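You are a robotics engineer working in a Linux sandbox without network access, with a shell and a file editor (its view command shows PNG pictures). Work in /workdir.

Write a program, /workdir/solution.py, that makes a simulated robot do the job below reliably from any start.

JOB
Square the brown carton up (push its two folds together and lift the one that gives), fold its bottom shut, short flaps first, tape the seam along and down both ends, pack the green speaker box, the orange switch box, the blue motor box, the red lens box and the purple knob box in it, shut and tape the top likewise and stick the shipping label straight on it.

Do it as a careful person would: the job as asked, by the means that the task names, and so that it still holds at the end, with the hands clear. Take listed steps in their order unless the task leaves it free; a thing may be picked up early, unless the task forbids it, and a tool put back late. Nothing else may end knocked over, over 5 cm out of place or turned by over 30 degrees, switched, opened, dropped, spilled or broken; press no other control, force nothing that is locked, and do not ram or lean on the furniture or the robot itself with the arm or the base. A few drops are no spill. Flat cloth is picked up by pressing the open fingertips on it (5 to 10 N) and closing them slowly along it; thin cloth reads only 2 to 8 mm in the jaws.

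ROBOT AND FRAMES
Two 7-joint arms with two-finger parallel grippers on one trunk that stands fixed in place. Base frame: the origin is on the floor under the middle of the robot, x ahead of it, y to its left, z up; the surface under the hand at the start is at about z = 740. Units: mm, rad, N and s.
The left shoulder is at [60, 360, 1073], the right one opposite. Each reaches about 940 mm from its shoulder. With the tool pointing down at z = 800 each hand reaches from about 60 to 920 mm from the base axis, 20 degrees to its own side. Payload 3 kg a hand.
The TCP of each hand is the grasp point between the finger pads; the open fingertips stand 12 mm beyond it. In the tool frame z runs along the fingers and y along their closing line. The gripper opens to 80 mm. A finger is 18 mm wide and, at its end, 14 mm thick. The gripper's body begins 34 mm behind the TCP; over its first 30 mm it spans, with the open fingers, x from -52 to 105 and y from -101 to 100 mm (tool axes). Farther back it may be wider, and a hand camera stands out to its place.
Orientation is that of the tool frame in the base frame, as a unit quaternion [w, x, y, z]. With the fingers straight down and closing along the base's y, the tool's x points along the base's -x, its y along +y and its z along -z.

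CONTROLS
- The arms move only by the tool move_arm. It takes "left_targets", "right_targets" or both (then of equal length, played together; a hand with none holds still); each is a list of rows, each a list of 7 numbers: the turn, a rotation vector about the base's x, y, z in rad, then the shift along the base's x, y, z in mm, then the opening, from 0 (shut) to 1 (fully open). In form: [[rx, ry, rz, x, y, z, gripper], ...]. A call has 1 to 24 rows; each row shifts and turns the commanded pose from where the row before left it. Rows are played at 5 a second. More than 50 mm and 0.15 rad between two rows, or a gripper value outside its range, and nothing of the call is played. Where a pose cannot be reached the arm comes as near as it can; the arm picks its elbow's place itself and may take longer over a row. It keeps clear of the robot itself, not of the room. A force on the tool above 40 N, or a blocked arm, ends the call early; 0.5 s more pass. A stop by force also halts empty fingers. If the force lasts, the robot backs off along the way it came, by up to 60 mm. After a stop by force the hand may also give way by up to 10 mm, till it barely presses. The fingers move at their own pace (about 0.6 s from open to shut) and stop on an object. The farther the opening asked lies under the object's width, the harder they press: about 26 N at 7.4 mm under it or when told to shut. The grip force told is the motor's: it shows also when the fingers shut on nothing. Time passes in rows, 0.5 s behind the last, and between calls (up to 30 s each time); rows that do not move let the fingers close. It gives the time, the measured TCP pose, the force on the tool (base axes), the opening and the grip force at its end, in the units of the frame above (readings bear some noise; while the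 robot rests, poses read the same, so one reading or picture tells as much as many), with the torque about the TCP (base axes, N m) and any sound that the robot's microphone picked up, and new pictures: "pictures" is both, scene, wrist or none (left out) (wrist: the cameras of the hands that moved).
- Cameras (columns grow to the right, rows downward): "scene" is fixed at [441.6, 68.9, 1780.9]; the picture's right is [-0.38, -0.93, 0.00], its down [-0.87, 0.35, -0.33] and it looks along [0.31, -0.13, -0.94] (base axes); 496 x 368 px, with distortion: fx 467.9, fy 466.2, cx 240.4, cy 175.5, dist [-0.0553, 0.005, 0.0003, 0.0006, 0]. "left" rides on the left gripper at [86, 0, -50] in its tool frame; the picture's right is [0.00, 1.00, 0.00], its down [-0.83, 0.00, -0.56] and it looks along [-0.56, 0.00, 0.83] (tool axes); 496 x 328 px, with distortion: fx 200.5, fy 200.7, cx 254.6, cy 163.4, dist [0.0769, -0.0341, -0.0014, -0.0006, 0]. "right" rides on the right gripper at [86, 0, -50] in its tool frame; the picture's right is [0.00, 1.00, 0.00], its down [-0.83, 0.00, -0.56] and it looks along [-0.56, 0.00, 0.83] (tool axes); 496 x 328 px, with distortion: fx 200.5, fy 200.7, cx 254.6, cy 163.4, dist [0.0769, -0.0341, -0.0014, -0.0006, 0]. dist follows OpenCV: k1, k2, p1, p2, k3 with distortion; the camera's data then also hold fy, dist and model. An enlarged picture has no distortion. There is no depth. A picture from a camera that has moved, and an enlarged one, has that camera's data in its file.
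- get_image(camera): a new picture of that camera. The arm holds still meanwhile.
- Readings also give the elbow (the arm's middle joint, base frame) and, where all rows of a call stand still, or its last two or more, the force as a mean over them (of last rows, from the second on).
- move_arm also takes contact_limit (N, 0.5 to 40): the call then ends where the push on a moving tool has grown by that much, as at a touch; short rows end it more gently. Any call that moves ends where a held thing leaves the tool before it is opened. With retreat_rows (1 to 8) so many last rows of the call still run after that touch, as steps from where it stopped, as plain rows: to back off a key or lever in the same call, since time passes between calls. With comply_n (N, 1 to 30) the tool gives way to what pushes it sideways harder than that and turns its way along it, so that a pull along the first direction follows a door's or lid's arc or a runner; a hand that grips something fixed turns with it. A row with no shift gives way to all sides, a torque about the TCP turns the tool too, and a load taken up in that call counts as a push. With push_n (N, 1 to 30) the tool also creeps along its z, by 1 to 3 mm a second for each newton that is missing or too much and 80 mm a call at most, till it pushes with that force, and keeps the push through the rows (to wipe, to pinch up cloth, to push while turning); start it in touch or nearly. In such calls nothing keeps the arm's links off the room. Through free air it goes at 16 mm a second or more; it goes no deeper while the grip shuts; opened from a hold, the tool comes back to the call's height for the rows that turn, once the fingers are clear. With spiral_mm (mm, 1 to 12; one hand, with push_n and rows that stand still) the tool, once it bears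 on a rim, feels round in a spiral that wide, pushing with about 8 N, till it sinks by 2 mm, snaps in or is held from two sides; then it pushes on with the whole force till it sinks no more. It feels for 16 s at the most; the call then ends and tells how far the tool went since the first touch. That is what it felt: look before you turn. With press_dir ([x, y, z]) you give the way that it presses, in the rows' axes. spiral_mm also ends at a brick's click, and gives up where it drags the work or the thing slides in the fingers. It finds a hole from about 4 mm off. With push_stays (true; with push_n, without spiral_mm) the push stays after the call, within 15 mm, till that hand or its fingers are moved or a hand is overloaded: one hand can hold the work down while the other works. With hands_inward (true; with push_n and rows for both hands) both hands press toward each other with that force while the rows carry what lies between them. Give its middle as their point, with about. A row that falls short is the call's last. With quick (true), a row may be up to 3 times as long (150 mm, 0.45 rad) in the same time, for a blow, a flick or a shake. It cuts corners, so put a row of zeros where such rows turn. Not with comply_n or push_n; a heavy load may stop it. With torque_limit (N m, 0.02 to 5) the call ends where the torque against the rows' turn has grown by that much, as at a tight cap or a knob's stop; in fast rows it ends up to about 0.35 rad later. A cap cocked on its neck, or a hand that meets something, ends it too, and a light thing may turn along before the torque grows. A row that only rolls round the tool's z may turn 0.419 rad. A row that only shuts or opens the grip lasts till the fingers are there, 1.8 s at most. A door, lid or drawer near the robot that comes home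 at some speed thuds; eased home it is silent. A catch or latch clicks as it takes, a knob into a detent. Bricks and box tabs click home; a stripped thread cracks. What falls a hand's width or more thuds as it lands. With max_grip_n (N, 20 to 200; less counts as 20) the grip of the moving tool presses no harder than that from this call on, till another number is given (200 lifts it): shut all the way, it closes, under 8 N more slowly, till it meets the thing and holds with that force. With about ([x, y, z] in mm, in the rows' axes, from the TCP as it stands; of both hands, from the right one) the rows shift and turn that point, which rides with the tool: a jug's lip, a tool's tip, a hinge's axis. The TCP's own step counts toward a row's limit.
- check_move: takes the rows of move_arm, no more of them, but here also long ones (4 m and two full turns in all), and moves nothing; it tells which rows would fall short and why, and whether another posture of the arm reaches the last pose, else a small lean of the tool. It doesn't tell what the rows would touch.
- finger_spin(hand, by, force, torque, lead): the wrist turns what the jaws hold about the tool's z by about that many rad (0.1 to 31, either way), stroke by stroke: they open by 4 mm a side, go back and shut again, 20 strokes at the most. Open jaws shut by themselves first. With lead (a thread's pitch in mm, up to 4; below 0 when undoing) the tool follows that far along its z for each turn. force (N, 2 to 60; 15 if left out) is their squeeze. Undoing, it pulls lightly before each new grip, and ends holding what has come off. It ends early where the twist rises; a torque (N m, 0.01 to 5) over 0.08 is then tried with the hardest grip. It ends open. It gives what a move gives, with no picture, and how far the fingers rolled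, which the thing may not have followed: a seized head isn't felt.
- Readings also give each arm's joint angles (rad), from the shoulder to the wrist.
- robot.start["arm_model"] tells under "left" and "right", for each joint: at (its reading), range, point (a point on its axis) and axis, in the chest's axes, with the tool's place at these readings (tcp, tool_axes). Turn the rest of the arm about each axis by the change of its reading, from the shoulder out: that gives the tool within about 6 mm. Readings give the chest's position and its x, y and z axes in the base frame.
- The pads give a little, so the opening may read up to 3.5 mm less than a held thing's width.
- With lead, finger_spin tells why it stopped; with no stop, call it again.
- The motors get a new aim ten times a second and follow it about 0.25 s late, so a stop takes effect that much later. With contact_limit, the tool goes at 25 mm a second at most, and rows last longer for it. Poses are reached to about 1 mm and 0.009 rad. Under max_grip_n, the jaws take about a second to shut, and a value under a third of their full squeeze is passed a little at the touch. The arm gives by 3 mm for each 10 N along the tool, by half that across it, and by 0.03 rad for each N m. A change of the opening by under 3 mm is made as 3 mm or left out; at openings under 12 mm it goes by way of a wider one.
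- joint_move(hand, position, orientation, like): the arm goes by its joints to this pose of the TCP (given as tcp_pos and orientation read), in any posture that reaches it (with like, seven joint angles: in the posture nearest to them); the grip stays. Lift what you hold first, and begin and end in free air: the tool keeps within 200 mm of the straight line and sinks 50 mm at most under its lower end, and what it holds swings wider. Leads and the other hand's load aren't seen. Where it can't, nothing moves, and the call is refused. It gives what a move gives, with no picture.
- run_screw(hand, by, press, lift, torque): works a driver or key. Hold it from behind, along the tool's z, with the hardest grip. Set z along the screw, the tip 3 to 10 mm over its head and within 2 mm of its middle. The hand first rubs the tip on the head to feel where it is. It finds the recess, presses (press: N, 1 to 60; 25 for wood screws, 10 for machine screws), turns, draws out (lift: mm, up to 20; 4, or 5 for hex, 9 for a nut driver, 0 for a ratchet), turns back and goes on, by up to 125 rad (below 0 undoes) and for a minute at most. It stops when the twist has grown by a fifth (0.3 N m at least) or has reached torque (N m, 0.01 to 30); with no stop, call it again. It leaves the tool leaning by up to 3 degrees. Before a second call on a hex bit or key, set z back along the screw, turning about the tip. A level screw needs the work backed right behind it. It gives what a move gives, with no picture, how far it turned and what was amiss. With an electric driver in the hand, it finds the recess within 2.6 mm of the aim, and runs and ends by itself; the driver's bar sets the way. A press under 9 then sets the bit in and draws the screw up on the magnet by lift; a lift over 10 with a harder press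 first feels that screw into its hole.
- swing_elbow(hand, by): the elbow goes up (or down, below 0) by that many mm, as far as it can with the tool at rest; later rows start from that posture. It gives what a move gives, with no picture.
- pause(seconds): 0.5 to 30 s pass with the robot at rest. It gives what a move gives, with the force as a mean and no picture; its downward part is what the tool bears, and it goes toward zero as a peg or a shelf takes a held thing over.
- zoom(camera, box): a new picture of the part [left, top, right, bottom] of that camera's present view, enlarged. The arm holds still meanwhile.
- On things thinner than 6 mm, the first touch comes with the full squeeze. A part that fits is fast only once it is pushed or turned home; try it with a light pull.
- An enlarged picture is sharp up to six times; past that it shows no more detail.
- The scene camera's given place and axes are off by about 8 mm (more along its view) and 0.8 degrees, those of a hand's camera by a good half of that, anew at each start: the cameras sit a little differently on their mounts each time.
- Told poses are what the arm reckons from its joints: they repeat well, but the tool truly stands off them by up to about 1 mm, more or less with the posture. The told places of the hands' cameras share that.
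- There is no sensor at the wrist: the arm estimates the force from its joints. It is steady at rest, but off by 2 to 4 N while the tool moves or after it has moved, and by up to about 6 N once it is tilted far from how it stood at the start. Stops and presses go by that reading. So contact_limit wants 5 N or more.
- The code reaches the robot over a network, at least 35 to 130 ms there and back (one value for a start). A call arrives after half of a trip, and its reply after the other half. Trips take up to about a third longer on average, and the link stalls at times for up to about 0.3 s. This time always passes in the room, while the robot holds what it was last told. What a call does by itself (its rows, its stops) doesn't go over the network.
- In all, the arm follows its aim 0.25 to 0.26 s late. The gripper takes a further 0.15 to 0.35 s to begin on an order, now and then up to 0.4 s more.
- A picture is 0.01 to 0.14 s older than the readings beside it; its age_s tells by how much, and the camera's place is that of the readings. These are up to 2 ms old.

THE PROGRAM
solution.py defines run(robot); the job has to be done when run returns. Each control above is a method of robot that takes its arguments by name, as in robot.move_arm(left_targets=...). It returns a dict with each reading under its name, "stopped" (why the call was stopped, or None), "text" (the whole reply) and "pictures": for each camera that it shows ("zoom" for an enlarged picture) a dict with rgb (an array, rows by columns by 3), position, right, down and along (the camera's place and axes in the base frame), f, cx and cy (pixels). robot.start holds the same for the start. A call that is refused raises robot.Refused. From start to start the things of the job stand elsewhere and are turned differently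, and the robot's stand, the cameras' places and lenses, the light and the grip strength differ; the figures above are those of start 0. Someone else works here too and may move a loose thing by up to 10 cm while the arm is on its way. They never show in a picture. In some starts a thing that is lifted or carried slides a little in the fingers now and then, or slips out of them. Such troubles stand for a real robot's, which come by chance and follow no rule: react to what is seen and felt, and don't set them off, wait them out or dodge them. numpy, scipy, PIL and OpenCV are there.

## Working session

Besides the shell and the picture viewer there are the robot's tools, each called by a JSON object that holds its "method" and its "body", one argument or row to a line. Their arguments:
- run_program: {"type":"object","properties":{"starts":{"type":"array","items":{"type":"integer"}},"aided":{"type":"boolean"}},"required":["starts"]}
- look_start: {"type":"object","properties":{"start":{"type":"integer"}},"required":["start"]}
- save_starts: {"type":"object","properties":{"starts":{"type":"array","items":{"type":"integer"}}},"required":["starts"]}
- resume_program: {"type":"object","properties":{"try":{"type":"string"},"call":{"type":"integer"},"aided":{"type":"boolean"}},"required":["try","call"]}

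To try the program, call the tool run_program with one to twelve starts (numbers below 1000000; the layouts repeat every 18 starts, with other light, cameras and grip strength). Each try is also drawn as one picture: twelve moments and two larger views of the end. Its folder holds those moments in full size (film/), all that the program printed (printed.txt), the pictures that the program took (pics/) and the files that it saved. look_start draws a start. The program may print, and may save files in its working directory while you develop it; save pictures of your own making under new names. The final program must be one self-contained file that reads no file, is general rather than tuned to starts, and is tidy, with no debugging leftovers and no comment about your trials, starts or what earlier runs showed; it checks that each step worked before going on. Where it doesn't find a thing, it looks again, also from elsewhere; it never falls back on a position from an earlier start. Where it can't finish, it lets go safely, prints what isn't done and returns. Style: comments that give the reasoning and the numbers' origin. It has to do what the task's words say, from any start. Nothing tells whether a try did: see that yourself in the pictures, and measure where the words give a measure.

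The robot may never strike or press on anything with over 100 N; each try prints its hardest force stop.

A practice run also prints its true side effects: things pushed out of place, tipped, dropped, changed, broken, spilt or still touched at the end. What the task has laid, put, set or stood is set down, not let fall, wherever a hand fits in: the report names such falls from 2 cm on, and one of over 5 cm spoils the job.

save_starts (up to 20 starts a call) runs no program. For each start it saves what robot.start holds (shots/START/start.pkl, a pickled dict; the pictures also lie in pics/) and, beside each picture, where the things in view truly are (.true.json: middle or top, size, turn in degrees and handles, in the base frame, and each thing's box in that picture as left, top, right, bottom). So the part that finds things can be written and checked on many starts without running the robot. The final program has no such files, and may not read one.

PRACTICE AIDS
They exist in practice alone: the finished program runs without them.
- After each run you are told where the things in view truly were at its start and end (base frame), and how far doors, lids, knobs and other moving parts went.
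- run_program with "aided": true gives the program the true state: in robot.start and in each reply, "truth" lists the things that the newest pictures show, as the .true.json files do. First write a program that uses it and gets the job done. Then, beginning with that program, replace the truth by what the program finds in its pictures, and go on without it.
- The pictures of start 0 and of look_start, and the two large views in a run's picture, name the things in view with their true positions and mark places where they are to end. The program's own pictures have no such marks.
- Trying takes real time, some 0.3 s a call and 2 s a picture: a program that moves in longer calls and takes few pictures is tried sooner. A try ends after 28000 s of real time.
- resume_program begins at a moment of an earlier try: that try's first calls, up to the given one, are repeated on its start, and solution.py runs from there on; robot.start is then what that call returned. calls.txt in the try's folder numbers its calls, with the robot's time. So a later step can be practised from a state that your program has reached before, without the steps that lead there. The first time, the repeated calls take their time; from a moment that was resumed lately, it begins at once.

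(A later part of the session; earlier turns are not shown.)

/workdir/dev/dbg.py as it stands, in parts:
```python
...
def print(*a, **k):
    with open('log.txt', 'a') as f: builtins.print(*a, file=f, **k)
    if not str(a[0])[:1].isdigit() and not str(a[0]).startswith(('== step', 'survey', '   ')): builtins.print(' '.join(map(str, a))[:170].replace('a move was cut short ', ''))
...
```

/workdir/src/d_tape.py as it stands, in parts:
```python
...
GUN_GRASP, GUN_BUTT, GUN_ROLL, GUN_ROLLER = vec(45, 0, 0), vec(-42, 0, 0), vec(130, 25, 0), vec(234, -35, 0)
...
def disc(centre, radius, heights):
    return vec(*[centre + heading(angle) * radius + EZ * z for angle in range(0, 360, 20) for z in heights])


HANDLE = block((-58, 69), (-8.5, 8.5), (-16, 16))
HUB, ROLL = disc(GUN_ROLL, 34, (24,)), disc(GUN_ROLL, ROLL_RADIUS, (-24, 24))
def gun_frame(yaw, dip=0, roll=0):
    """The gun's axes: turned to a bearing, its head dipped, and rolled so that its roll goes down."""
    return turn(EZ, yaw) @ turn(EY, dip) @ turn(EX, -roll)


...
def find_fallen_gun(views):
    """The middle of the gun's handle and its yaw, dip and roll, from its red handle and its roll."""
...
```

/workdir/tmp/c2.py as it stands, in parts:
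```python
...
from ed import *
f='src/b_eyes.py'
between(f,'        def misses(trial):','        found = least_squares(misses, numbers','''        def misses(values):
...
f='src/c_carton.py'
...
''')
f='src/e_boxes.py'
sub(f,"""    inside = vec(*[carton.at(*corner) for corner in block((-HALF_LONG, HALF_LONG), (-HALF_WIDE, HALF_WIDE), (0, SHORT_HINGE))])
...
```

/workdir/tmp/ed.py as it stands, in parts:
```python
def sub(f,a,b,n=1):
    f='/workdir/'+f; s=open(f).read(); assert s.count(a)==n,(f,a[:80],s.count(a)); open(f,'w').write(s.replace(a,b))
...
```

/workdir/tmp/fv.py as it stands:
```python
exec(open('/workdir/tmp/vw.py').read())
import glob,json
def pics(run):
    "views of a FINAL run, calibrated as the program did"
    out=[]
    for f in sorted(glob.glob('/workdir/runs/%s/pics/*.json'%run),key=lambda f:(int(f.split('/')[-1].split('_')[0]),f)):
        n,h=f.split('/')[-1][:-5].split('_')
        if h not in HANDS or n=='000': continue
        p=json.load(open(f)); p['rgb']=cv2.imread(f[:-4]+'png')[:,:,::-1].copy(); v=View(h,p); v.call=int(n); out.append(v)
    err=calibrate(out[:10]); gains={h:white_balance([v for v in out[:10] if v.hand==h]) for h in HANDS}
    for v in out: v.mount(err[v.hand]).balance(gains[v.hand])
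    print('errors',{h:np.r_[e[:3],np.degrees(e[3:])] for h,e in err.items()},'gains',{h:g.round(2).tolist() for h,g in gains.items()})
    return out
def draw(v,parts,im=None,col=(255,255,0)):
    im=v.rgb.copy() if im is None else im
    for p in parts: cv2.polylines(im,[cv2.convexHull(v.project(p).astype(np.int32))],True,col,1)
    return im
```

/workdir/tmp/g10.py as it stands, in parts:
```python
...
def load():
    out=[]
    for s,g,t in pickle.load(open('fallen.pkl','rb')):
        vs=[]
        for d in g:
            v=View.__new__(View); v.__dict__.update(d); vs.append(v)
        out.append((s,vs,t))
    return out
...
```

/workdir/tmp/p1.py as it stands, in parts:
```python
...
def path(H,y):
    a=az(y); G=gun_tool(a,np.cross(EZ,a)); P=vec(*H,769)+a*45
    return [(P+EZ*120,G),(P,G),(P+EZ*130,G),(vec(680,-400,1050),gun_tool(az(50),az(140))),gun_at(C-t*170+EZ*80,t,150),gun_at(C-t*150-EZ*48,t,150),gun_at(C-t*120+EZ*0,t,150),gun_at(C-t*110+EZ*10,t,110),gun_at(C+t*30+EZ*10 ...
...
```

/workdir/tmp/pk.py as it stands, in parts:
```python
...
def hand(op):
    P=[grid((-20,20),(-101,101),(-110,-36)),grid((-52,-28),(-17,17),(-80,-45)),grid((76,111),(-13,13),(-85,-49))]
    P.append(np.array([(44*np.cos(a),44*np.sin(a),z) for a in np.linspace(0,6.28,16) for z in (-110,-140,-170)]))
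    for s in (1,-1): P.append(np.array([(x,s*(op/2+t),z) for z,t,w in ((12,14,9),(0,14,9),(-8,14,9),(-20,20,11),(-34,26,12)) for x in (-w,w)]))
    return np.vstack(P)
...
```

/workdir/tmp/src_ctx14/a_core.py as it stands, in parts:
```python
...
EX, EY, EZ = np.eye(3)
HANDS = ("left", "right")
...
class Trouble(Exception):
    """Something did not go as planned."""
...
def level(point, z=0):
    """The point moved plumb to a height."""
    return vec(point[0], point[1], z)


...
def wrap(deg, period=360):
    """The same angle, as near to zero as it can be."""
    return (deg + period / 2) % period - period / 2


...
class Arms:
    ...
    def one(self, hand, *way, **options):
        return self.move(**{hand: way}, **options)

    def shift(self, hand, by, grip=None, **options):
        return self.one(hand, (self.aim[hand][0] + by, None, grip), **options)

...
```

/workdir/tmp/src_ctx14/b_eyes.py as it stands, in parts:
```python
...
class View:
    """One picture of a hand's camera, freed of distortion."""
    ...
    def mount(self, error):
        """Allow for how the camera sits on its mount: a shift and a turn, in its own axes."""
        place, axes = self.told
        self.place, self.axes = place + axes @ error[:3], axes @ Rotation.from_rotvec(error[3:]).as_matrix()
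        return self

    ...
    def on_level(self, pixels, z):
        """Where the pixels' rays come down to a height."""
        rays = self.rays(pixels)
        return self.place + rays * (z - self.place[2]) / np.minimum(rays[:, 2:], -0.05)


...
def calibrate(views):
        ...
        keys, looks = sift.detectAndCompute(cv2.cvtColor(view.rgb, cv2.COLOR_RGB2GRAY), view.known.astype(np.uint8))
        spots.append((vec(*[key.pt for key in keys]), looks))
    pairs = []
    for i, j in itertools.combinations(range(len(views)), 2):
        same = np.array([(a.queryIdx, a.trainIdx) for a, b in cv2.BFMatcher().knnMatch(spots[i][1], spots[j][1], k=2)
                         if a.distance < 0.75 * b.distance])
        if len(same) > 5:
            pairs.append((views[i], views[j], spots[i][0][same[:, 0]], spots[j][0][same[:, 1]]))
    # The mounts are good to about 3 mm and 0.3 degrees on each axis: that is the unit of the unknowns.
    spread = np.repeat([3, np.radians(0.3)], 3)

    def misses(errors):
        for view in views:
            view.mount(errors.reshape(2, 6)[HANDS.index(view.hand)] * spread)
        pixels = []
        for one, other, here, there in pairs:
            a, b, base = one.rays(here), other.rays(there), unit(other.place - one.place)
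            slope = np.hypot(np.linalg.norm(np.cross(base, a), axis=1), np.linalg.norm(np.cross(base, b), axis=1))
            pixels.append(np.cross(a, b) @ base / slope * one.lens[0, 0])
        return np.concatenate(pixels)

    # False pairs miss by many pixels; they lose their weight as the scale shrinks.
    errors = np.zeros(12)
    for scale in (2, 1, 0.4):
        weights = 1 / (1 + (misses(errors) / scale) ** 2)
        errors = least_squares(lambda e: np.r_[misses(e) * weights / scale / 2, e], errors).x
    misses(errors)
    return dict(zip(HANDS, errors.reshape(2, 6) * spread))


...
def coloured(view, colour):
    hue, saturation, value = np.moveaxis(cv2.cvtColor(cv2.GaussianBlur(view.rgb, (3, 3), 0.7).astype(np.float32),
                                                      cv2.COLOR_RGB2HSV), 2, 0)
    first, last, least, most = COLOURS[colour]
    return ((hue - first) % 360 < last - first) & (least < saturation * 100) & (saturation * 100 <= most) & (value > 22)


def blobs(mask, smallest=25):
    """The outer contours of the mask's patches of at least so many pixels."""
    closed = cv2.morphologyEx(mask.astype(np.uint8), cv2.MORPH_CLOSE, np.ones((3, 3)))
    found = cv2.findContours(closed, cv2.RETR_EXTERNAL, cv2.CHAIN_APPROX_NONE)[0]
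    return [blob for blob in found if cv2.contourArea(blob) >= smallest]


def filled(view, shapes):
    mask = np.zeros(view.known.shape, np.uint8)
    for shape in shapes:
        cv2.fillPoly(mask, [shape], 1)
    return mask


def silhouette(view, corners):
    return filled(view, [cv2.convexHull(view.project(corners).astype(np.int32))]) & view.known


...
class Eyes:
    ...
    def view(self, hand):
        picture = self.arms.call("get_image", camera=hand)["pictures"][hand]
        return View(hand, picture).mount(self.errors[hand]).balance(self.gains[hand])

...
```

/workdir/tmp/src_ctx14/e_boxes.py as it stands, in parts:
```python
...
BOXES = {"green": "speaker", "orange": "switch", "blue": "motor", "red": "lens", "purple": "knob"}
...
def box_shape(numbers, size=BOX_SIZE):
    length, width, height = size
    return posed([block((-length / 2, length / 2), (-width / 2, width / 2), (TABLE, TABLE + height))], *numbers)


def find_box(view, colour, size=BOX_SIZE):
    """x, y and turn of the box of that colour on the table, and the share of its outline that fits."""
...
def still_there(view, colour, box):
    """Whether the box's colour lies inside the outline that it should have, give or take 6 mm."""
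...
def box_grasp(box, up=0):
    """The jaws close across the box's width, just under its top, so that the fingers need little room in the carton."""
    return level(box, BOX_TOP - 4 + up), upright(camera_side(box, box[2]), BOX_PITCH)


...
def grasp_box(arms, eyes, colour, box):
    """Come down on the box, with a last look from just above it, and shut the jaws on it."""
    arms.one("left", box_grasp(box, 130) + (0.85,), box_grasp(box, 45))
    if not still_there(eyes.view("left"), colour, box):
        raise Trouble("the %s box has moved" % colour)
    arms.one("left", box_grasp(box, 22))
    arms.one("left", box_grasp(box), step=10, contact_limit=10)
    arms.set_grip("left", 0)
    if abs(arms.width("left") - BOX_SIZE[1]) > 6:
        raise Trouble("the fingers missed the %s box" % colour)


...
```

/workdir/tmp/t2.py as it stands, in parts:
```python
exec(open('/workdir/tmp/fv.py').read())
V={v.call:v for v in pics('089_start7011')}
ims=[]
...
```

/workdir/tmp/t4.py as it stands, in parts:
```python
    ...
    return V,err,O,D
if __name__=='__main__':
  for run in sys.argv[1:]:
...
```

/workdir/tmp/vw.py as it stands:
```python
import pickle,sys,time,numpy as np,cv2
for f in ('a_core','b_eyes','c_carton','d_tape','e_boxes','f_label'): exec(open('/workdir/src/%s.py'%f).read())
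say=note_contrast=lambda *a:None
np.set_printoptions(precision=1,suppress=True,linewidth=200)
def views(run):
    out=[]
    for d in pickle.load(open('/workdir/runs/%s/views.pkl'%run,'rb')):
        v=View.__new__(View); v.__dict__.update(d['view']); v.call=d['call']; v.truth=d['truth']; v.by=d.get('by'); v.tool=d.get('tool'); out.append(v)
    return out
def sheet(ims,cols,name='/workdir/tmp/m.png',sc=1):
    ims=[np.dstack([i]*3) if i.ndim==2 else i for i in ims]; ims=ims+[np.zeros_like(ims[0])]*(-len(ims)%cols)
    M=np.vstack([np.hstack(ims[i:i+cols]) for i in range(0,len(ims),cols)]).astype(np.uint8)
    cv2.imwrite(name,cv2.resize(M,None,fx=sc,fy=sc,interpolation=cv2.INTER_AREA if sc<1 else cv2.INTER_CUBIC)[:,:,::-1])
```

```bash
cd /workdir; cat > tmp/t6.py <<'E'
exec(open('/workdir/tmp/vw.py').read())
C={**pickle.load(open('/workdir/tmp/cal1.pkl','rb')),**pickle.load(open('/workdir/tmp/cal2.pkl','rb'))}
def mk(h,told,K):
    v=View.__new__(View); v.hand,v.told,v.lens=h,told,K; v.place,v.axes=told; return v
def cal(d,shift=(3,3,3),ang=0.3,scales=(2,1,0.4),soft=2,sig=None):
    V=[mk(*x) for x in d['views']]; spread=np.r_[shift,np.radians([ang]*3)]
    # flat arrays
    I=np.concatenate([[i]*len(a) for i,j,a,b in d['pairs']]); Jj=np.concatenate([[j]*len(a) for i,j,a,b in d['pairs']])
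    A=np.vstack([np.c_[a,np.ones(len(a))]@np.linalg.inv(V[i].lens).T for i,j,a,b in d['pairs']]); B=np.vstack([np.c_[b,np.ones(len(a))]@np.linalg.inv(V[j].lens).T for i,j,a,b in d['pairs']])
    def misses(e):
        for v in V: v.mount(e.reshape(2,6)[HANDS.index(v.hand)]*spread)
        R=np.array([v.axes for v in V]); P=np.array([v.place for v in V])
        a=np.einsum('nij,nj->ni',R[I],A); b=np.einsum('nij,nj->ni',R[Jj],B); base=P[Jj]-P[I]; base/=np.linalg.norm(base,axis=1)[:,None]
        return (np.cross(a,b)*base).sum(1)/np.hypot(np.linalg.norm(np.cross(base,a),axis=1),np.linalg.norm(np.cross(base,b),axis=1))*200
    e=np.zeros(12)
    for s in scales:
        w=1/(1+(misses(e)/s)**2)
        e=least_squares(lambda e:np.r_[misses(e)*w/(sig or s*soft),e],e,method='lm').x
    m=misses(e)
    return dict(zip(HANDS,e.reshape(2,6)*spread)),m
def errs(d,E):
    o={}
    for h,told,px,P,K in d['obs']:
        v=mk(h,told,K).mount(E[h.rstrip('L')]); o.setdefault(h,[]).append((v.on_level(px[None],P[2])[0]-P)[:2])
    return {h:np.array(x) for h,x in o.items()}
def score(name,**k):
    R={}; Es=[]
    for run,d in C.items():
        E,m=cal(d,**k); Es+=list(E.values())
        for h,x in errs(d,E).items(): R.setdefault(h,[]).append((np.sqrt((x**2).sum(1).mean()),run))
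    print('%-34s'%name,' | '.join('%s mean %.2f p90 %.2f max %.2f %s'%(h,np.mean([a for a,_ in R[h]]),np.percentile([a for a,_ in R[h]],90),max(R[h])[0],max(R[h])[1][-4:]) for h in ('left','right','rightL')),'sd',np.r_[np.std(Es,0)[:3],np.degrees(np.std(Es,0)[3:])].round(2).tolist(),flush=True)
if __name__=='__main__':
    E,m=cal(C['089_start7011']); print(E,len(m),np.mean(abs(m)<1),np.median(abs(m[abs(m)<1])))
    score('now')
    score('wide z',shift=(3.5,3.5,6))
    score('wide z, more its',shift=(3.5,3.5,6),scales=(4,2,1,1,0.5,0.5,0.5))
    score('wide z, more its, soft1',shift=(3.5,3.5,6),scales=(4,2,1,1,0.5,0.5,0.5),soft=1)
    score('sig .3, scale .7',shift=(3.5,3.5,6),scales=(4,2,1,0.7,0.7,0.7),sig=0.3)
    score('sig .6, scale .7',shift=(3.5,3.5,6),scales=(4,2,1,0.7,0.7,0.7),sig=0.6)
E
time python3 tmp/t6.py
```

```text
{'left': array([ 1. , -3. ,  7.6,  0. ,  0. ,  0. ]), 'right': array([-1.5,  1.1, -4.8,  0. ,  0. ,  0. ])} 2410 0.33568464730290454 0.2978609233349834
now                                left mean 1.68 p90 2.37 max 4.95 7011 | right mean 3.11 p90 4.82 max 7.11 2017 | rightL mean 2.63 p90 4.77 max 7.92 7011 sd [2.34, 1.92, 3.89, 0.2, 0.2, 0.22]
wide z                             left mean 1.59 p90 2.37 max 3.37 3012 | right mean 3.00 p90 4.61 max 7.07 2017 | rightL mean 2.41 p90 4.46 max 5.51 2033 sd [2.48, 2.02, 4.53, 0.2, 0.2, 0.22]
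wide z, more its                   left mean 1.46 p90 2.03 max 3.23 3012 | right mean 2.82 p90 4.20 max 6.54 2017 | rightL mean 2.18 p90 3.61 max 5.87 2026 sd [2.87, 2.35, 5.07, 0.24, 0.22, 0.26]
wide z, more its, soft1            left mean 1.46 p90 2.06 max 3.19 4030 | right mean 2.81 p90 4.42 max 6.16 2017 | rightL mean 2.15 p90 3.36 max 6.22 2026 sd [3.03, 2.53, 5.15, 0.28, 0.25, 0.29]
sig .3, scale .7                   left mean 1.46 p90 2.09 max 3.14 4030 | right mean 2.82 p90 4.38 max 5.99 2017 | rightL mean 2.14 p90 3.52 max 6.35 2026 sd [3.08, 2.57, 5.17, 0.29, 0.27, 0.3]
sig .6, scale .7                   left mean 1.46 p90 2.10 max 3.14 4030 | right mean 2.82 p90 4.37 max 6.08 2017 | rightL mean 2.14 p90 3.48 max 6.31 2026 sd [3.03, 2.51, 5.15, 0.28, 0.26, 0.29]
real	1m14.448s
user	1m13.459s
sys	0m1.091s
```

```bash
cd /workdir; python3 - <<'E'
s=open('/workdir/tmp/t6.py').read()
s=s.replace("soft=2,sig=None):","soft=2,sig=None,fn=None):").replace("""        w=1/(1+""","""        if fn: e=least_squares(lambda e:np.r_[fn(misses(e)/s)/soft,e],e).x; continue
        w=1/(1+""")
s=s.split("if __name__")[0]
open('/workdir/tmp/t6.py','w').write(s)
E
cat > tmp/t7.py <<'E'
exec(open('/workdir/tmp/t6.py').read())
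Z=(3,3,5.5)
if sys.argv[1]=='a':
    score('atan 4,2,1,.5',shift=Z,scales=(4,2,1,0.5),soft=1,fn=np.arctan)
    score('atan 2,1',shift=Z,scales=(2,1),soft=1,fn=np.arctan)
    score('atan 3,1,.4',shift=Z,scales=(3,1,0.4),soft=1,fn=np.arctan)
    score('atan 3,1,.5 soft2',shift=Z,scales=(3,1,0.5),soft=2,fn=np.arctan)
else:
    score('tanh 4,2,1,.5',shift=Z,scales=(4,2,1,0.5),soft=1,fn=np.tanh)
    score('tanh 3,1',shift=Z,scales=(3,1),soft=1,fn=np.tanh)
    score('tanh 3,1 soft.5',shift=Z,scales=(3,1),soft=.5,fn=np.tanh)
    score('atan 3,1,.25 soft2',shift=Z,scales=(3,1,.25),soft=2,fn=np.arctan)
E
export OMP_NUM_THREADS=1; (python3 tmp/t7.py a > tmp/o1.txt & python3 tmp/t7.py b > tmp/o2.txt; wait); cat tmp/o1.txt tmp/o2.txt
```

```text
atan 4,2,1,.5                      left mean 1.46 p90 2.08 max 3.18 4030 | right mean 2.80 p90 4.39 max 6.07 2017 | rightL mean 2.12 p90 3.42 max 6.29 2026 sd [3.1, 2.59, 5.17, 0.29, 0.26, 0.29]
atan 2,1                           left mean 1.45 p90 2.19 max 3.15 3012 | right mean 2.79 p90 4.28 max 6.10 2017 | rightL mean 2.14 p90 3.50 max 6.56 2026 sd [3.07, 2.47, 5.14, 0.27, 0.25, 0.28]
atan 3,1,.4                        left mean 1.46 p90 2.06 max 3.21 4030 | right mean 2.81 p90 4.42 max 6.09 2017 | rightL mean 2.13 p90 3.42 max 6.23 2026 sd [3.11, 2.61, 5.18, 0.29, 0.26, 0.29]
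atan 3,1,.5 soft2                  left mean 1.45 p90 2.09 max 3.22 3012 | right mean 2.80 p90 4.23 max 6.37 2017 | rightL mean 2.14 p90 3.50 max 6.09 2026 sd [2.92, 2.38, 5.11, 0.26, 0.23, 0.28]
tanh 4,2,1,.5                      left mean 1.46 p90 2.09 max 3.19 4030 | right mean 2.82 p90 4.43 max 6.16 2017 | rightL mean 2.13 p90 3.32 max 6.13 2026 sd [3.07, 2.58, 5.17, 0.29, 0.26, 0.29]
tanh 3,1                           left mean 1.46 p90 2.14 max 3.16 3012 | right mean 2.77 p90 4.22 max 6.10 2017 | rightL mean 2.13 p90 3.48 max 6.31 2026 sd [3.02, 2.47, 5.13, 0.27, 0.25, 0.28]
tanh 3,1 soft.5                    left mean 1.46 p90 2.11 max 3.11 4030 | right mean 2.77 p90 4.26 max 5.88 2017 | rightL mean 2.13 p90 3.50 max 6.51 2026 sd [3.18, 2.62, 5.18, 0.29, 0.26, 0.3]
atan 3,1,.25 soft2                 left mean 1.45 p90 2.03 max 3.21 4030 | right mean 2.83 p90 4.40 max 6.31 2017 | rightL mean 2.15 p90 3.33 max 6.15 2026 sd [3.0, 2.5, 5.15, 0.28, 0.25, 0.29]
```

```bash
cd /workdir; cat > tmp/e2.py <<'E'
import sys; sys.path.insert(0,'/workdir/tmp')
from ed import *
sub('src/b_eyes.py','''    # The mounts are good to about 3 mm and 0.3 degrees on each axis: that is the unit of the unknowns.
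    spread = np.repeat([3, np.radians(0.3)], 3)
''','''    # The mounts are good to about 3 mm across the view, 5.5 mm along it and 0.3 degrees: the units of the unknowns.
    spread = np.r_[3, 3, 5.5, np.radians([0.3] * 3)]
''')
sub('src/b_eyes.py','''    # False pairs miss by many pixels; they lose their weight as the scale shrinks.
    errors = np.zeros(12)
    for scale in (2, 1, 0.4):
        weights = 1 / (1 + (misses(errors) / scale) ** 2)
        errors = least_squares(lambda e: np.r_[misses(e) * weights / scale / 2, e], errors).x
''','''    # False pairs miss by many pixels. The arc tangent caps what they count for, ever lower as the scale shrinks.
    errors = np.zeros(12)
    for scale in (3, 1, 0.4):
        errors = least_squares(lambda e: np.r_[np.arctan(misses(e) / scale), e], errors).x
''')
E
python3 tmp/e2.py; cat > tmp/t8.py <<'E'
exec(open('/workdir/tmp/fv.py').read())
def need(view,colour,box):
    corners=box_shape(box)[0]; mask=coloured(view,colour)&view.known; exact=silhouette(view,corners)>0
    mask&=filled(view,[b for b in blobs(mask) if np.any(filled(view,[b])&exact)])>0
    for g in range(0,15):
        wider=silhouette(view,corners+np.sign(corners-corners.mean(axis=0))*g)>0
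        if np.sum(mask&~wider)<0.03*np.sum(exact): return g
    return 99
for run in sys.argv[1:]:
    run=run.split('/')[-1]; t=time.time(); sys.stdout=open('/dev/null','w'); V=[v for v in pics(run) if v.hand=='left']; sys.stdout=sys.__stdout__; o=[]
    for a,b in zip(V,V[1:]):
        if abs(b.told[0][2]-894.8)<1.5 and b.told[1][2,2]<-0.97 and len(o)<8:
            tcp=b.told[0]+b.told[1][:,2]*96-b.told[1][:,1]*-20
            c=min(BOXES,key=lambda c:-coloured(b,c)[200:280,215:290].sum())
            box,sh=find_box(a,c); f,s2=find_box(b,c)
            if box is not None: o.append('%s g%d %s'%(c[0],need(b,c,box),'%.0f/%.0f/%.2f'%(np.linalg.norm((f-box)[:2]),wrap(f[2]-box[2],180),s2) if s2 else '-'))
    print(run[9:],' | '.join(o),flush=True)
E
export OMP_NUM_THREADS=1; (python3 tmp/t8.py runs/089_* > tmp/o1.txt & python3 tmp/t8.py runs/087_* > tmp/o2.txt; wait); cat tmp/o1.txt tmp/o2.txt
```

```text
7002 r g0 4/-1/1.00 | r g2 4/0/1.00 | g g1 5/1/0.62 | o g1 4/-1/0.92 | b g2 4/-1/1.00 | p g1 5/0/0.83 | g g0 4/-0/0.64 | o g1 5/-0/0.98
7004 r g0 1/-0/1.00 | g g0 2/0/0.77 | p g0 2/1/1.00 | g g0 2/-1/1.00 | o g0 1/0/1.00 | b g0 1/-0/1.00 | r g0 2/-1/1.00 | p g0 2/-0/1.00
7005 o g0 1/0/0.62 | b g0 2/0/1.00 | g g0 0/-0/1.00 | p g0 0/-0/1.00 | g g0 0/0/1.00 | o g0 1/-1/0.99 | b g0 1/-0/1.00 | r g0 2/0/1.00
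7007 b g0 2/-0/0.69 | r g0 3/-0/0.98 | p g0 2/1/1.00 | g g0 2/0/0.97 | g g0 2/-0/0.96 | o g0 2/0/1.00 | b g0 2/-0/1.00 | r g0 2/-0/1.00
7008 b g0 2/0/1.00 | p g0 1/-0/1.00 | o g0 2/-1/1.00 | r g0 2/-0/1.00 | g g0 1/-0/1.00 | o g0 1/-1/1.00 | b g0 1/-0/1.00 | r g0 1/-1/1.00
7009 b g0 0/-1/1.00 | p g0 2/0/1.00 | g g0 1/-1/0.98 | g g0 2/0/0.98 | o g0 1/1/1.00 | b g0 1/-0/1.00 | r g0 2/-0/1.00 | p g0 1/-1/1.00
7011 r g1 2/0/1.00 | b g0 1/-1/1.00 | p g0 1/0/1.00 | g g0 2/-1/0.96 | g g0 2/-1/0.99 | g g0 1/-1/0.97 | g g0 1/-1/0.98 | g g0 2/-1/0.99
7013 r g1 3/-0/1.00 | g g0 3/0/1.00 | p g0 1/1/1.00 | b g0 3/-0/1.00 | g g0 3/-1/0.89 | o g0 2/-0/1.00 | b g0 2/-0/1.00 | r g0 3/-1/1.00
7015 o g0 1/-0/1.00 | b g1 2/1/1.00 | r g0 2/1/0.74 | g g0 0/0/1.00 | p g0 2/-0/0.83 | g g0 2/0/0.98 | o g0 2/-0/0.98 | b g1 3/-0/1.00
7016 r g0 0/0/1.00 | p g0 1/0/0.98 | g g0 2/-1/0.72 | b g0 1/-0/0.63 | g g0 0/-1/1.00 | o g0 1/-0/0.80 | b g0 0/-0/1.00 | r g0 1/0/1.00
7018 r g0 1/0/1.00 | b g0 1/0/1.00 | g g0 2/-0/1.00 | o g0 1/-0/1.00 | p g5 37/88/0.40 | p g0 1/0/1.00 | g g0 2/0/0.57 | o g0 0/0/1.00
7019 g g0 4/0/0.81 | r g2 4/-1/0.99 | p g10 4/0/1.00 | o g1 4/1/1.00 | b g1 3/-0/1.00 | g g0 3/-1/0.71 | o g2 4/-1/0.97 | b g2 4/-1/0.67
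6012 r g1 2/0/1.00 | g g0 2/-0/0.66 | b g1 2/-1/1.00 | p g0 1/0/0.85 | o g0 2/-0/0.99 | g g0 1/-1/0.73 | o g0 1/0/1.00 | b g0 1/-1/0.97
6013 r g1 2/0/1.00 | b g0 2/-0/0.98 | g g99 25/-1/0.94 | g g1 3/0/1.00 | p g0 2/-0/0.82 | g g1 2/-0/1.00 | o g0 3/0/1.00 | b g1 3/-1/1.00
6014 r g99 48/6/0.74 | r g0 1/-0/1.00 | g g0 2/0/0.59 | g g0 1/-1/1.00 | o g0 2/-1/1.00 | b g0 1/-1/0.99 | r g0 1/-1/1.00 | p g1 2/-0/1.00
6016 b g0 1/0/0.99 | g g0 0/-1/1.00 | r g0 0/-0/1.00 | p g0 0/0/1.00 | g g0 1/-1/0.98 | o g0 1/1/0.74 | b g0 1/-1/1.00 | r g0 1/1/1.00
6019 b g0 2/-1/1.00 | p g0 2/1/1.00 | g g0 1/-0/0.97 | g g0 1/-0/0.97 | o g0 2/1/0.99 | b g0 1/-0/1.00 | r g0 1/-0/1.00 | p g0 1/-1/1.00
6020 g g0 2/-0/0.98 | r g0 1/0/1.00 | p g0 3/1/1.00 | g g0 2/-0/1.00 | o g0 1/-0/0.96 | b g0 2/-1/0.96 | p g0 2/-0/1.00
6021 r g0 2/-0/1.00 | b g10 17/-1/1.00 | b g1 2/0/1.00 | p g0 2/-1/1.00 | g g0 2/-0/0.96 | g g0 2/1/0.78 | o g0 2/0/0.74 | b g0 2/-0/1.00
6022 b g0 0/1/1.00 | p g0 1/0/1.00 | p g0 2/1/1.00 | r g0 1/1/1.00 | g g0 2/0/0.95 | o g0 1/-3/0.90 | g g99 59/-0/0.96 | g g0 1/1/0.64
6024 b g0 2/-0/1.00 | r g1 3/0/1.00 | g g3 4/0/0.97 | o g0 2/-0/0.98 | b g1 3/-0/1.00 | r g0 2/0/1.00 | p g1 5/-1/1.00
6026 r g0 2/0/1.00 | p g0 0/-0/1.00 | b g0 3/0/0.69 | g g0 2/-0/0.80 | g g0 1/-1/1.00 | o g0 2/-1/0.84 | b g0 1/-1/1.00 | r g1 2/0/1.00
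6027 p g0 1/0/1.00 | b g0 0/0/1.00 | o g0 1/0/0.99 | g g0 2/0/1.00 | g g0 1/1/0.76 | o g0 0/0/0.66 | b g0 1/0/1.00 | r g0 1/-0/1.00
6029 g g0 1/1/0.99 | r g0 1/0/1.00 | p g0 0/-1/1.00 | o g0 1/1/1.00 | b g0 0/-0/1.00 | g g0 1/-1/0.80 | o g0 1/-0/0.98 | b g0 1/-0/1.00
```

```bash
cd /workdir; cat > tmp/e3.py <<'E'
import sys; sys.path.insert(0,'/workdir/tmp')
from ed import *
sub('src/e_boxes.py','''    if not still_there(eyes.view("left"), colour, box):
        raise Trouble("the %s box has moved" % colour)
    arms.one("left", box_grasp(box, 22))
    arms.one("left", box_grasp(box), step=10, contact_limit=10)
''','''    view = eyes.view("left")
    if not still_there(view, colour, box):
        # A small difference is made good here, where the camera is nearest.
        found, share = find_box(view, colour); say(arms, 'not there', found, box, share)
        if share < 0.6 or np.linalg.norm(level(found - box)) > 20 or abs(wrap(found[2] - box[2], 180)) > 6:
            raise Trouble("the %s box has moved" % colour)
        arms.shift("left", level(found - box))
    arms.shift("left", EZ * -23)
    arms.shift("left", EZ * -22, step=10, contact_limit=10)
''')
E
python3 tmp/e3.py
cut -c1-110 runs/089_start7015/printed.txt | uniq -c; cat > tmp/t9.py <<'E'
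exec(open('/workdir/tmp/fv.py').read())
V=pics('089_start7015')
print(' '.join('%d%s'%(v.call,v.hand[0]) for v in V))
E
python3 tmp/t9.py
```

```text
      3 Drawing back: a move was cut short (stopped in row 4 (right hand): the force on the tool changed by as much as
      4 Drawing back: a move was cut short (stopped in row 5 (right hand): the force on the tool changed by as much as
      1 Drawing back: a move was cut short (stopped in row 4 (right hand): the force on the tool changed by as much as
      1 Drawing back: the tape gun could not be put back
      7 Drawing back: a move was cut short (stopped in row 5 (right hand): the force on the tool changed by as much as
      1 Drawing back: a move was cut short (stopped in row 8 (right hand): the force on the tool changed by as much as
      1 Drawing back: the tape gun could not be put back
      8 Drawing back: a move was cut short (stopped in row 5 (right hand): the force on the tool changed by as much as
      1 Drawing back: the tape gun could not be put back
      1 Drawing back: a move was cut short (stopped in row 4 (right hand): the force on the tool changed by as much as
      7 Drawing back: a move was cut short (stopped in row 5 (right hand): the force on the tool changed by as much as
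      1 Drawing back: the tape gun could not be put back
      8 Drawing back: a move was cut short (stopped in row 5 (right hand): the force on the tool changed by as much as
      1 Drawing back: the tape gun could not be put back
      4 Drawing back: a move was cut short (stopped in row 5 (right hand): the force on the tool changed by as much as
      1 Drawing back: a move was cut short (stopped in row 4 (right hand): the force on the tool changed by as much as
      2 Drawing back: a move was cut short (stopped in row 5 (right hand): the force on the tool changed by as much as
      1 Drawing back: the tape gun could not be put back
      1 Drawing back: the tape gun is not where it was
      1 Drawing back: a move was cut short (stopped in row 6 (right hand): the held thing left the tool; the commanded
errors {'left': array([ 1.6,  2.5, -2.7, -0.5,  0.2,  0.4]), 'right': array([-3.4,  0.2, -2. , -0.6, -0.1, -0.4])} gains {'left': [1.1, 1.09, 1.06], 'right': [1.07, 1.02, 0.98]}
4l 5r 8l 9r 11l 12r 14l 15r 18l 19r 27l 31l 46l 50l 65l 69l 83l 96l 100l 113l 125l 129l 146l 147r 165l 166r 184l 185r 211l 212r 228l 229r 240l 241r 254l 255r 260r 267r 272r 275r 301r 334r 336r 338r 354r 356r 358r 374r 376r 378r 394r 396r 398r 414r 416r 418r 433r 435r 437r 453r 455r 457r 473r 475r 477r 493r 495r 497r 505r 511l 512r 526l 527r 540l 541r 555l 556r 562r 568r 580r 582r 584r 588r 590r 592r 607r 609r 611r 627r 629r 631r 646r 649r 651r 666r 668r 670r 686r 688r 690r 705r 707r 709r 725r 727r 729r 744r 746r 748r 756r 762l 763r 770r 776r 787r 789r 791r 795r 797r 799r 815r 817r 819r 834r 836r 838r 854r 856r 858r 873r 875r 877r 893r 895r 897r 912r 914r 916r 931r 933r 935r 951r 953r 955r 963r 969l 970r 976r 982r 994r 996r 998r 1002r 1004r 1006r 1021r 1023r 1025r 1040r 1042r 1045r 1060r 1062r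 1064r 1079r 1081r 1083r 1098r 1100r 1103r 1118r 1120r 1122r 1137r 1139r 1141r 1156r 1158r 1160r 1169r 1175l 1176r 1182r 1188r 1199r 1201r 1203r 1207r 1209r 1211r 1227r 1229r 1231r 1246r 1248r 1250r 1265r 1267r 1269r 1284r 1286r 1288r 1304r 1306r 1308r 1323r 1325r 1327r 1342r 1344r 1346r 1361r 1364r 1366r 1374r 1380l 1381r 1387r 1393r 1404r 1406r 1408r 1412r 1414r 1416r 1431r 1433r 1436r 1451r 1453r 1455r 1470r 1472r 1474r 1489r 1491r 1493r 1508r 1510r 1512r 1528r 1530r 1532r 1547r 1549r 1551r 1569r 1571r 1573r 1581r 1587l 1588r 1595r 1601r 1612r 1614r 1616r 1620r 1622r 1624r 1638r 1640r 1642r 1650r 1656l 1657r 1663r 1669r 1674r 1678r 1702r 1731r 1737l 1738r 1751l 1752r 1767l 1768r 1783l 1784r 1799l 1800r 1805l 1808l 1813r 1819l 1828l 1832l 1835l 1841r 1847l 1856l 1860l 1863l 1868r 1874l 1878l 1881l 1886r 1892l 1896l 1899l 1904r 1910l 1917l 1918r 1931l 1932r 1948l 1949r 1956r 1962r 1967r 1980r 1982r 1984r 1998r 2000r 2002r 2010r 2017l 2018r 2025r 2031r 2036r 2039r 2062r 2091r 2097l 2098r 2112l 2113r 2126l 2127r 2140l 2141r 2148r 2154r 2159r 2162r 2184r 2215r 2222l 2223r 2227r 2237l 2267l 2268r
```

View /workdir/runs/089_start7015/film.png

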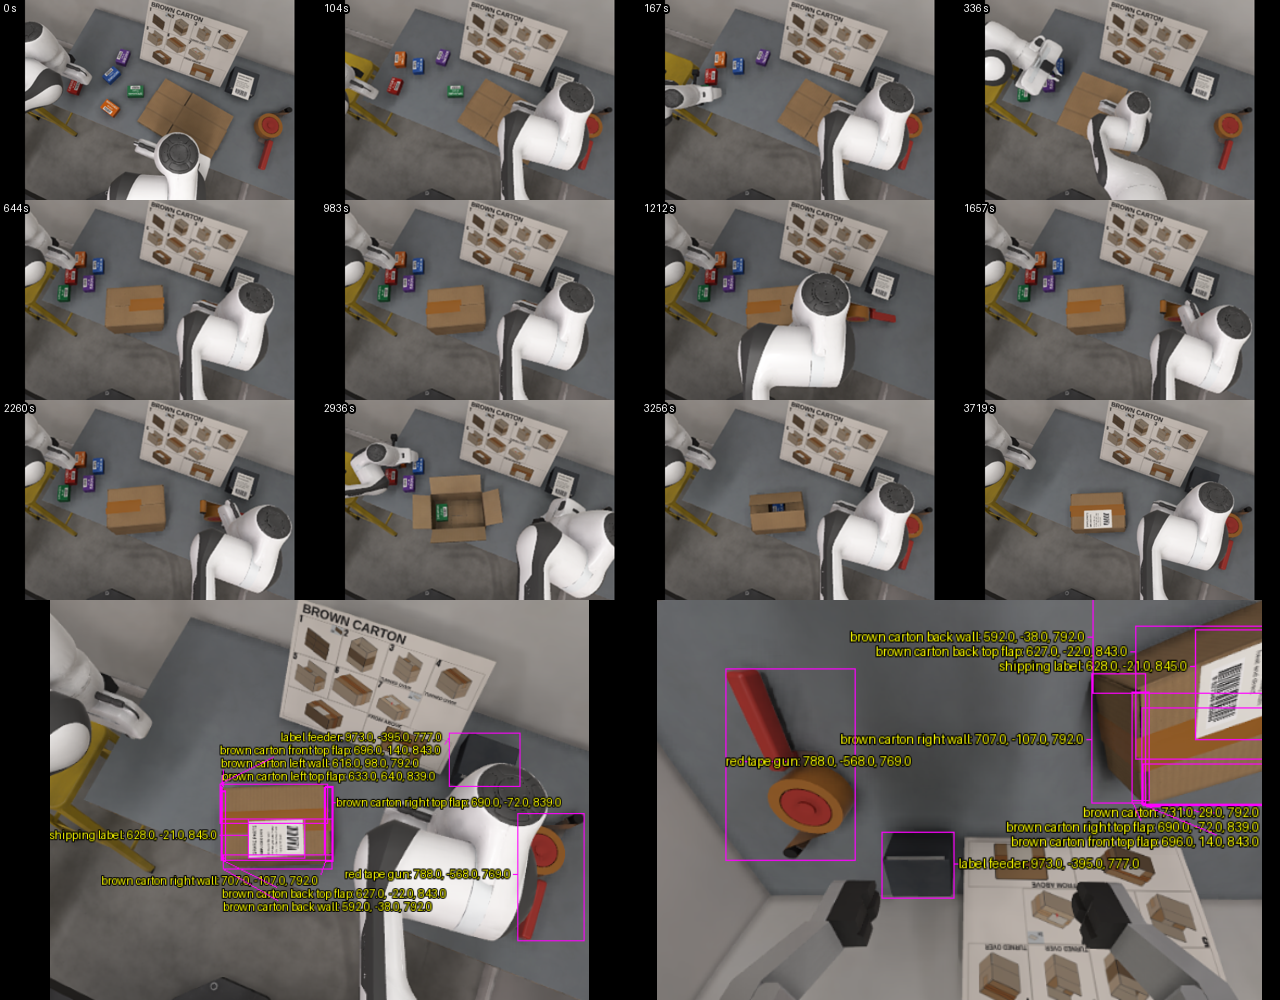

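```bash
cd /workdir; cat > tmp/t9.py <<'E'
exec(open('/workdir/tmp/fv.py').read())
V={v.call:v for v in pics('089_start7015') if v.hand=='right'}
ims=[]
def shape(n): return [p@gun_frame(*n[3:]).T+n[:3] for p in (HANDLE,ROLL,disc(GUN_ROLLER,12.5,(-26,26)))]
for k,g in enumerate(((334,336,338),(354,356,358),(374,376,378),(493,495,497),(744,746,748),(1156,1158,1160),(1547,1549,1551),(1569,1571,1573),(1620,1622,1624),(1638,1640,1642))):
    f,sh=find_fallen_gun([V[c] for c in g]); print(g,f,'%.2f'%sh,'upness %.2f'%gun_frame(*f[3:])[2,2], gun_frame(*f[3:])[2])
    if k in (0,4): ims+=[draw(V[c],shape(f)) for c in g]
sheet(ims,3)
E
python3 tmp/t9.py; sed -n 296,350p runs/089_start7015/calls.txt | tr '\n' ';'
```

```text
errors {'left': array([ 1.6,  2.5, -2.7, -0.5,  0.2,  0.4]), 'right': array([-3.4,  0.2, -2. , -0.6, -0.1, -0.4])} gains {'left': [1.1, 1.09, 1.06], 'right': [1.07, 1.02, 0.98]}
(334, 336, 338) [ 834.  -444.4  758.6   98.2  -14.7  -10.6] 0.66 upness 0.95 [0.3 0.2 1. ]
(354, 356, 358) [ 834.1 -444.7  757.9   98.   -14.5  -10.3] 0.65 upness 0.95 [0.3 0.2 1. ]
(374, 376, 378) [ 832.  -445.5  760.1   98.1  -14.7   -9.8] 0.66 upness 0.95 [0.3 0.2 1. ]
(493, 495, 497) [ 832.7 -444.8  760.    98.4  -15.2  -10.3] 0.66 upness 0.95 [0.3 0.2 0.9]
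(744, 746, 748) [ 825.3 -450.1  770.7  107.9  -21.8   90.3] 0.77 upness -0.01 [ 0.4 -0.9 -0. ]
(1156, 1158, 1160) [ 834.1 -445.1  758.6   98.5  -15.1  -10.4] 0.65 upness 0.95 [0.3 0.2 0.9]
(1547, 1549, 1551) [ 825.2 -450.1  770.5  107.7  -21.8   89.8] 0.77 upness 0.00 [ 0.4 -0.9  0. ]
(1569, 1571, 1573) [ 567.1 -469.4  770.8   10.9   -0.1    0.1] 0.92 upness 1.00 [ 0. -0.  1.]
(1620, 1622, 1624) [ 567.3 -469.5  770.1   10.8   -0.    -0.6] 0.92 upness 1.00 [0. 0. 1.]
(1638, 1640, 1642) [ 693.7 -582.5  770.4  357.4   -0.7    3. ] 0.87 upness 1.00 [ 0.  -0.1  1. ]
296 570.3 s move_arm;297 570.4 s get_image;298 573.1 s move_arm;299 574.0 s joint_move;300 577.4 s move_arm;301 578.8 s move_arm;302 580.2 s move_arm;303 581.8 s move_arm;304 582.9 s move_arm;305 586.9 s move_arm;306 587.7 s joint_move;307 589.3 s move_arm;308 590.1 s joint_move;309 591.7 s move_arm;310 592.5 s joint_move;311 594.1 s move_arm;312 594.2 s get_image;313 596.0 s move_arm;314 596.0 s get_image;315 598.8 s move_arm;316 598.9 s get_image;317 601.7 s move_arm;318 602.5 s joint_move;319 605.9 s move_arm;320 607.3 s move_arm;321 608.7 s move_arm;322 610.3 s move_arm;323 611.5 s move_arm;324 615.5 s move_arm;325 616.3 s joint_move;326 617.9 s move_arm;327 618.8 s joint_move;328 620.3 s move_arm;329 621.1 s joint_move;330 622.7 s move_arm;331 622.8 s get_image;332 624.6 s move_arm;333 624.6 s get_image;334 627.5 s move_arm;335 627.6 s get_image;336 630.4 s move_arm;337 631.2 s joint_move;338 634.7 s move_arm;339 636.2 s move_arm;340 637.7 s move_arm;341 639.3 s move_arm;342 640.5 s move_arm;343 644.4 s move_arm;344 645.2 s joint_move;345 646.8 s move_arm;346 647.8 s joint_move;347 649.2 s move_arm;348 650.0 s joint_move;349 651.5 s move_arm;350 651.6 s get_image;
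```

View /workdir/tmp/m.png

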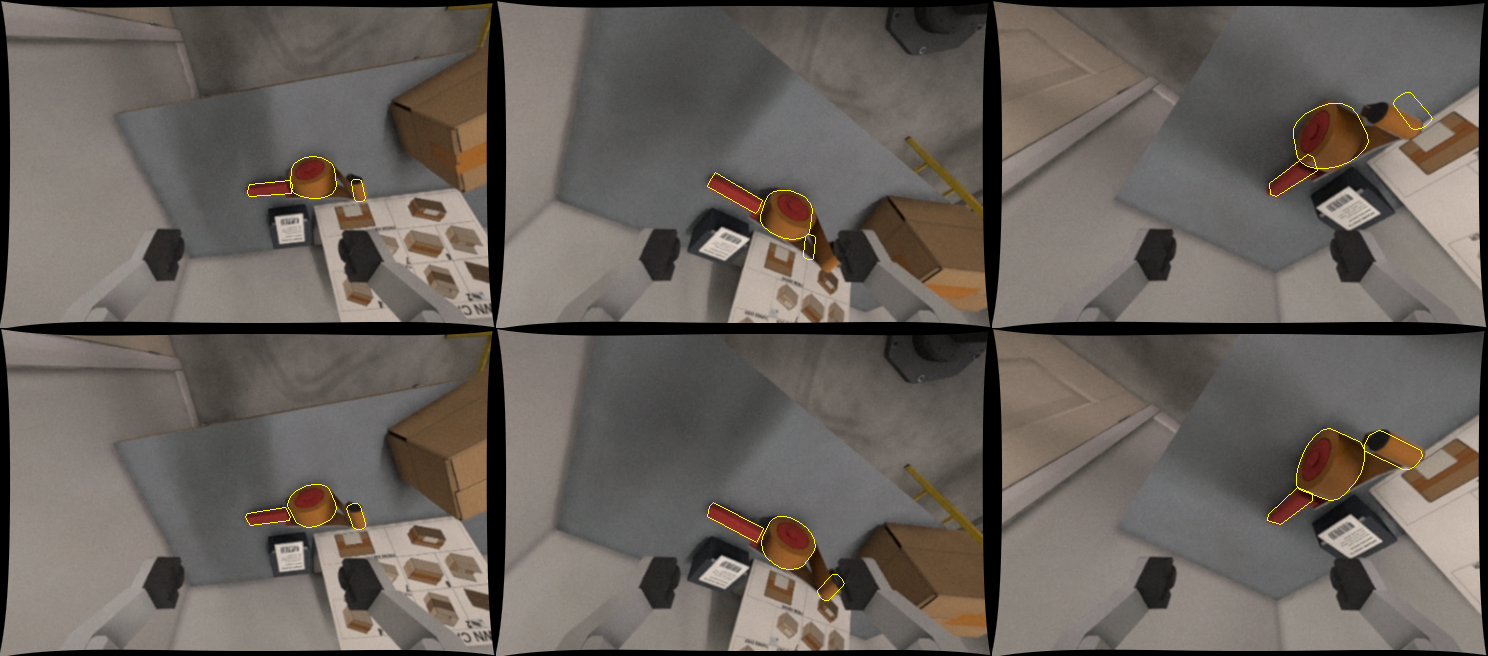

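```bash
cd /workdir; cat tmp/s3.py; ls tmp/*.pkl
```

```text
exec(open('tmp/vw.py').read())
if len(sys.argv)>2: exec(open(sys.argv[2]).read())
from multiprocessing import Pool
S=pickle.load(open('tmp/gunsets.pkl','rb'))
def mk(d):
    v=View.__new__(View); v.__dict__.update(d); return v
def job(k):
    run,g=S[k]; g=[mk(d) for d in g]; out=[]
    for n in range(3,len(g)+1):
        t=time.time(); f,s=find_fallen_gun(g[:n]); out.append((run,g[n-1].call,f,s,time.time()-t))
    return out
cv2.setNumThreads(1)
with Pool(2) as p: R=sum(p.map(job,range(len(S))),[])
pickle.dump(R,open('tmp/gun_%s.pkl'%sys.argv[1],'wb'))
print(len(R),'mean t',np.mean([r[4] for r in R]),'share>0.5',sum(r[3]>0.5 for r in R))
for r in R:
    if r[3]<0.5: print(r[0],r[1],r[2],'%.2f'%r[3])
tmp/T.pkl
tmp/cal.pkl
tmp/cal1.pkl
tmp/cal2.pkl
tmp/fallen.pkl
tmp/gun_old.pkl
tmp/gun_v1.pkl
tmp/gun_v2.pkl
tmp/gun_v3.pkl
tmp/gunsets.pkl
tmp/lay.pkl
```

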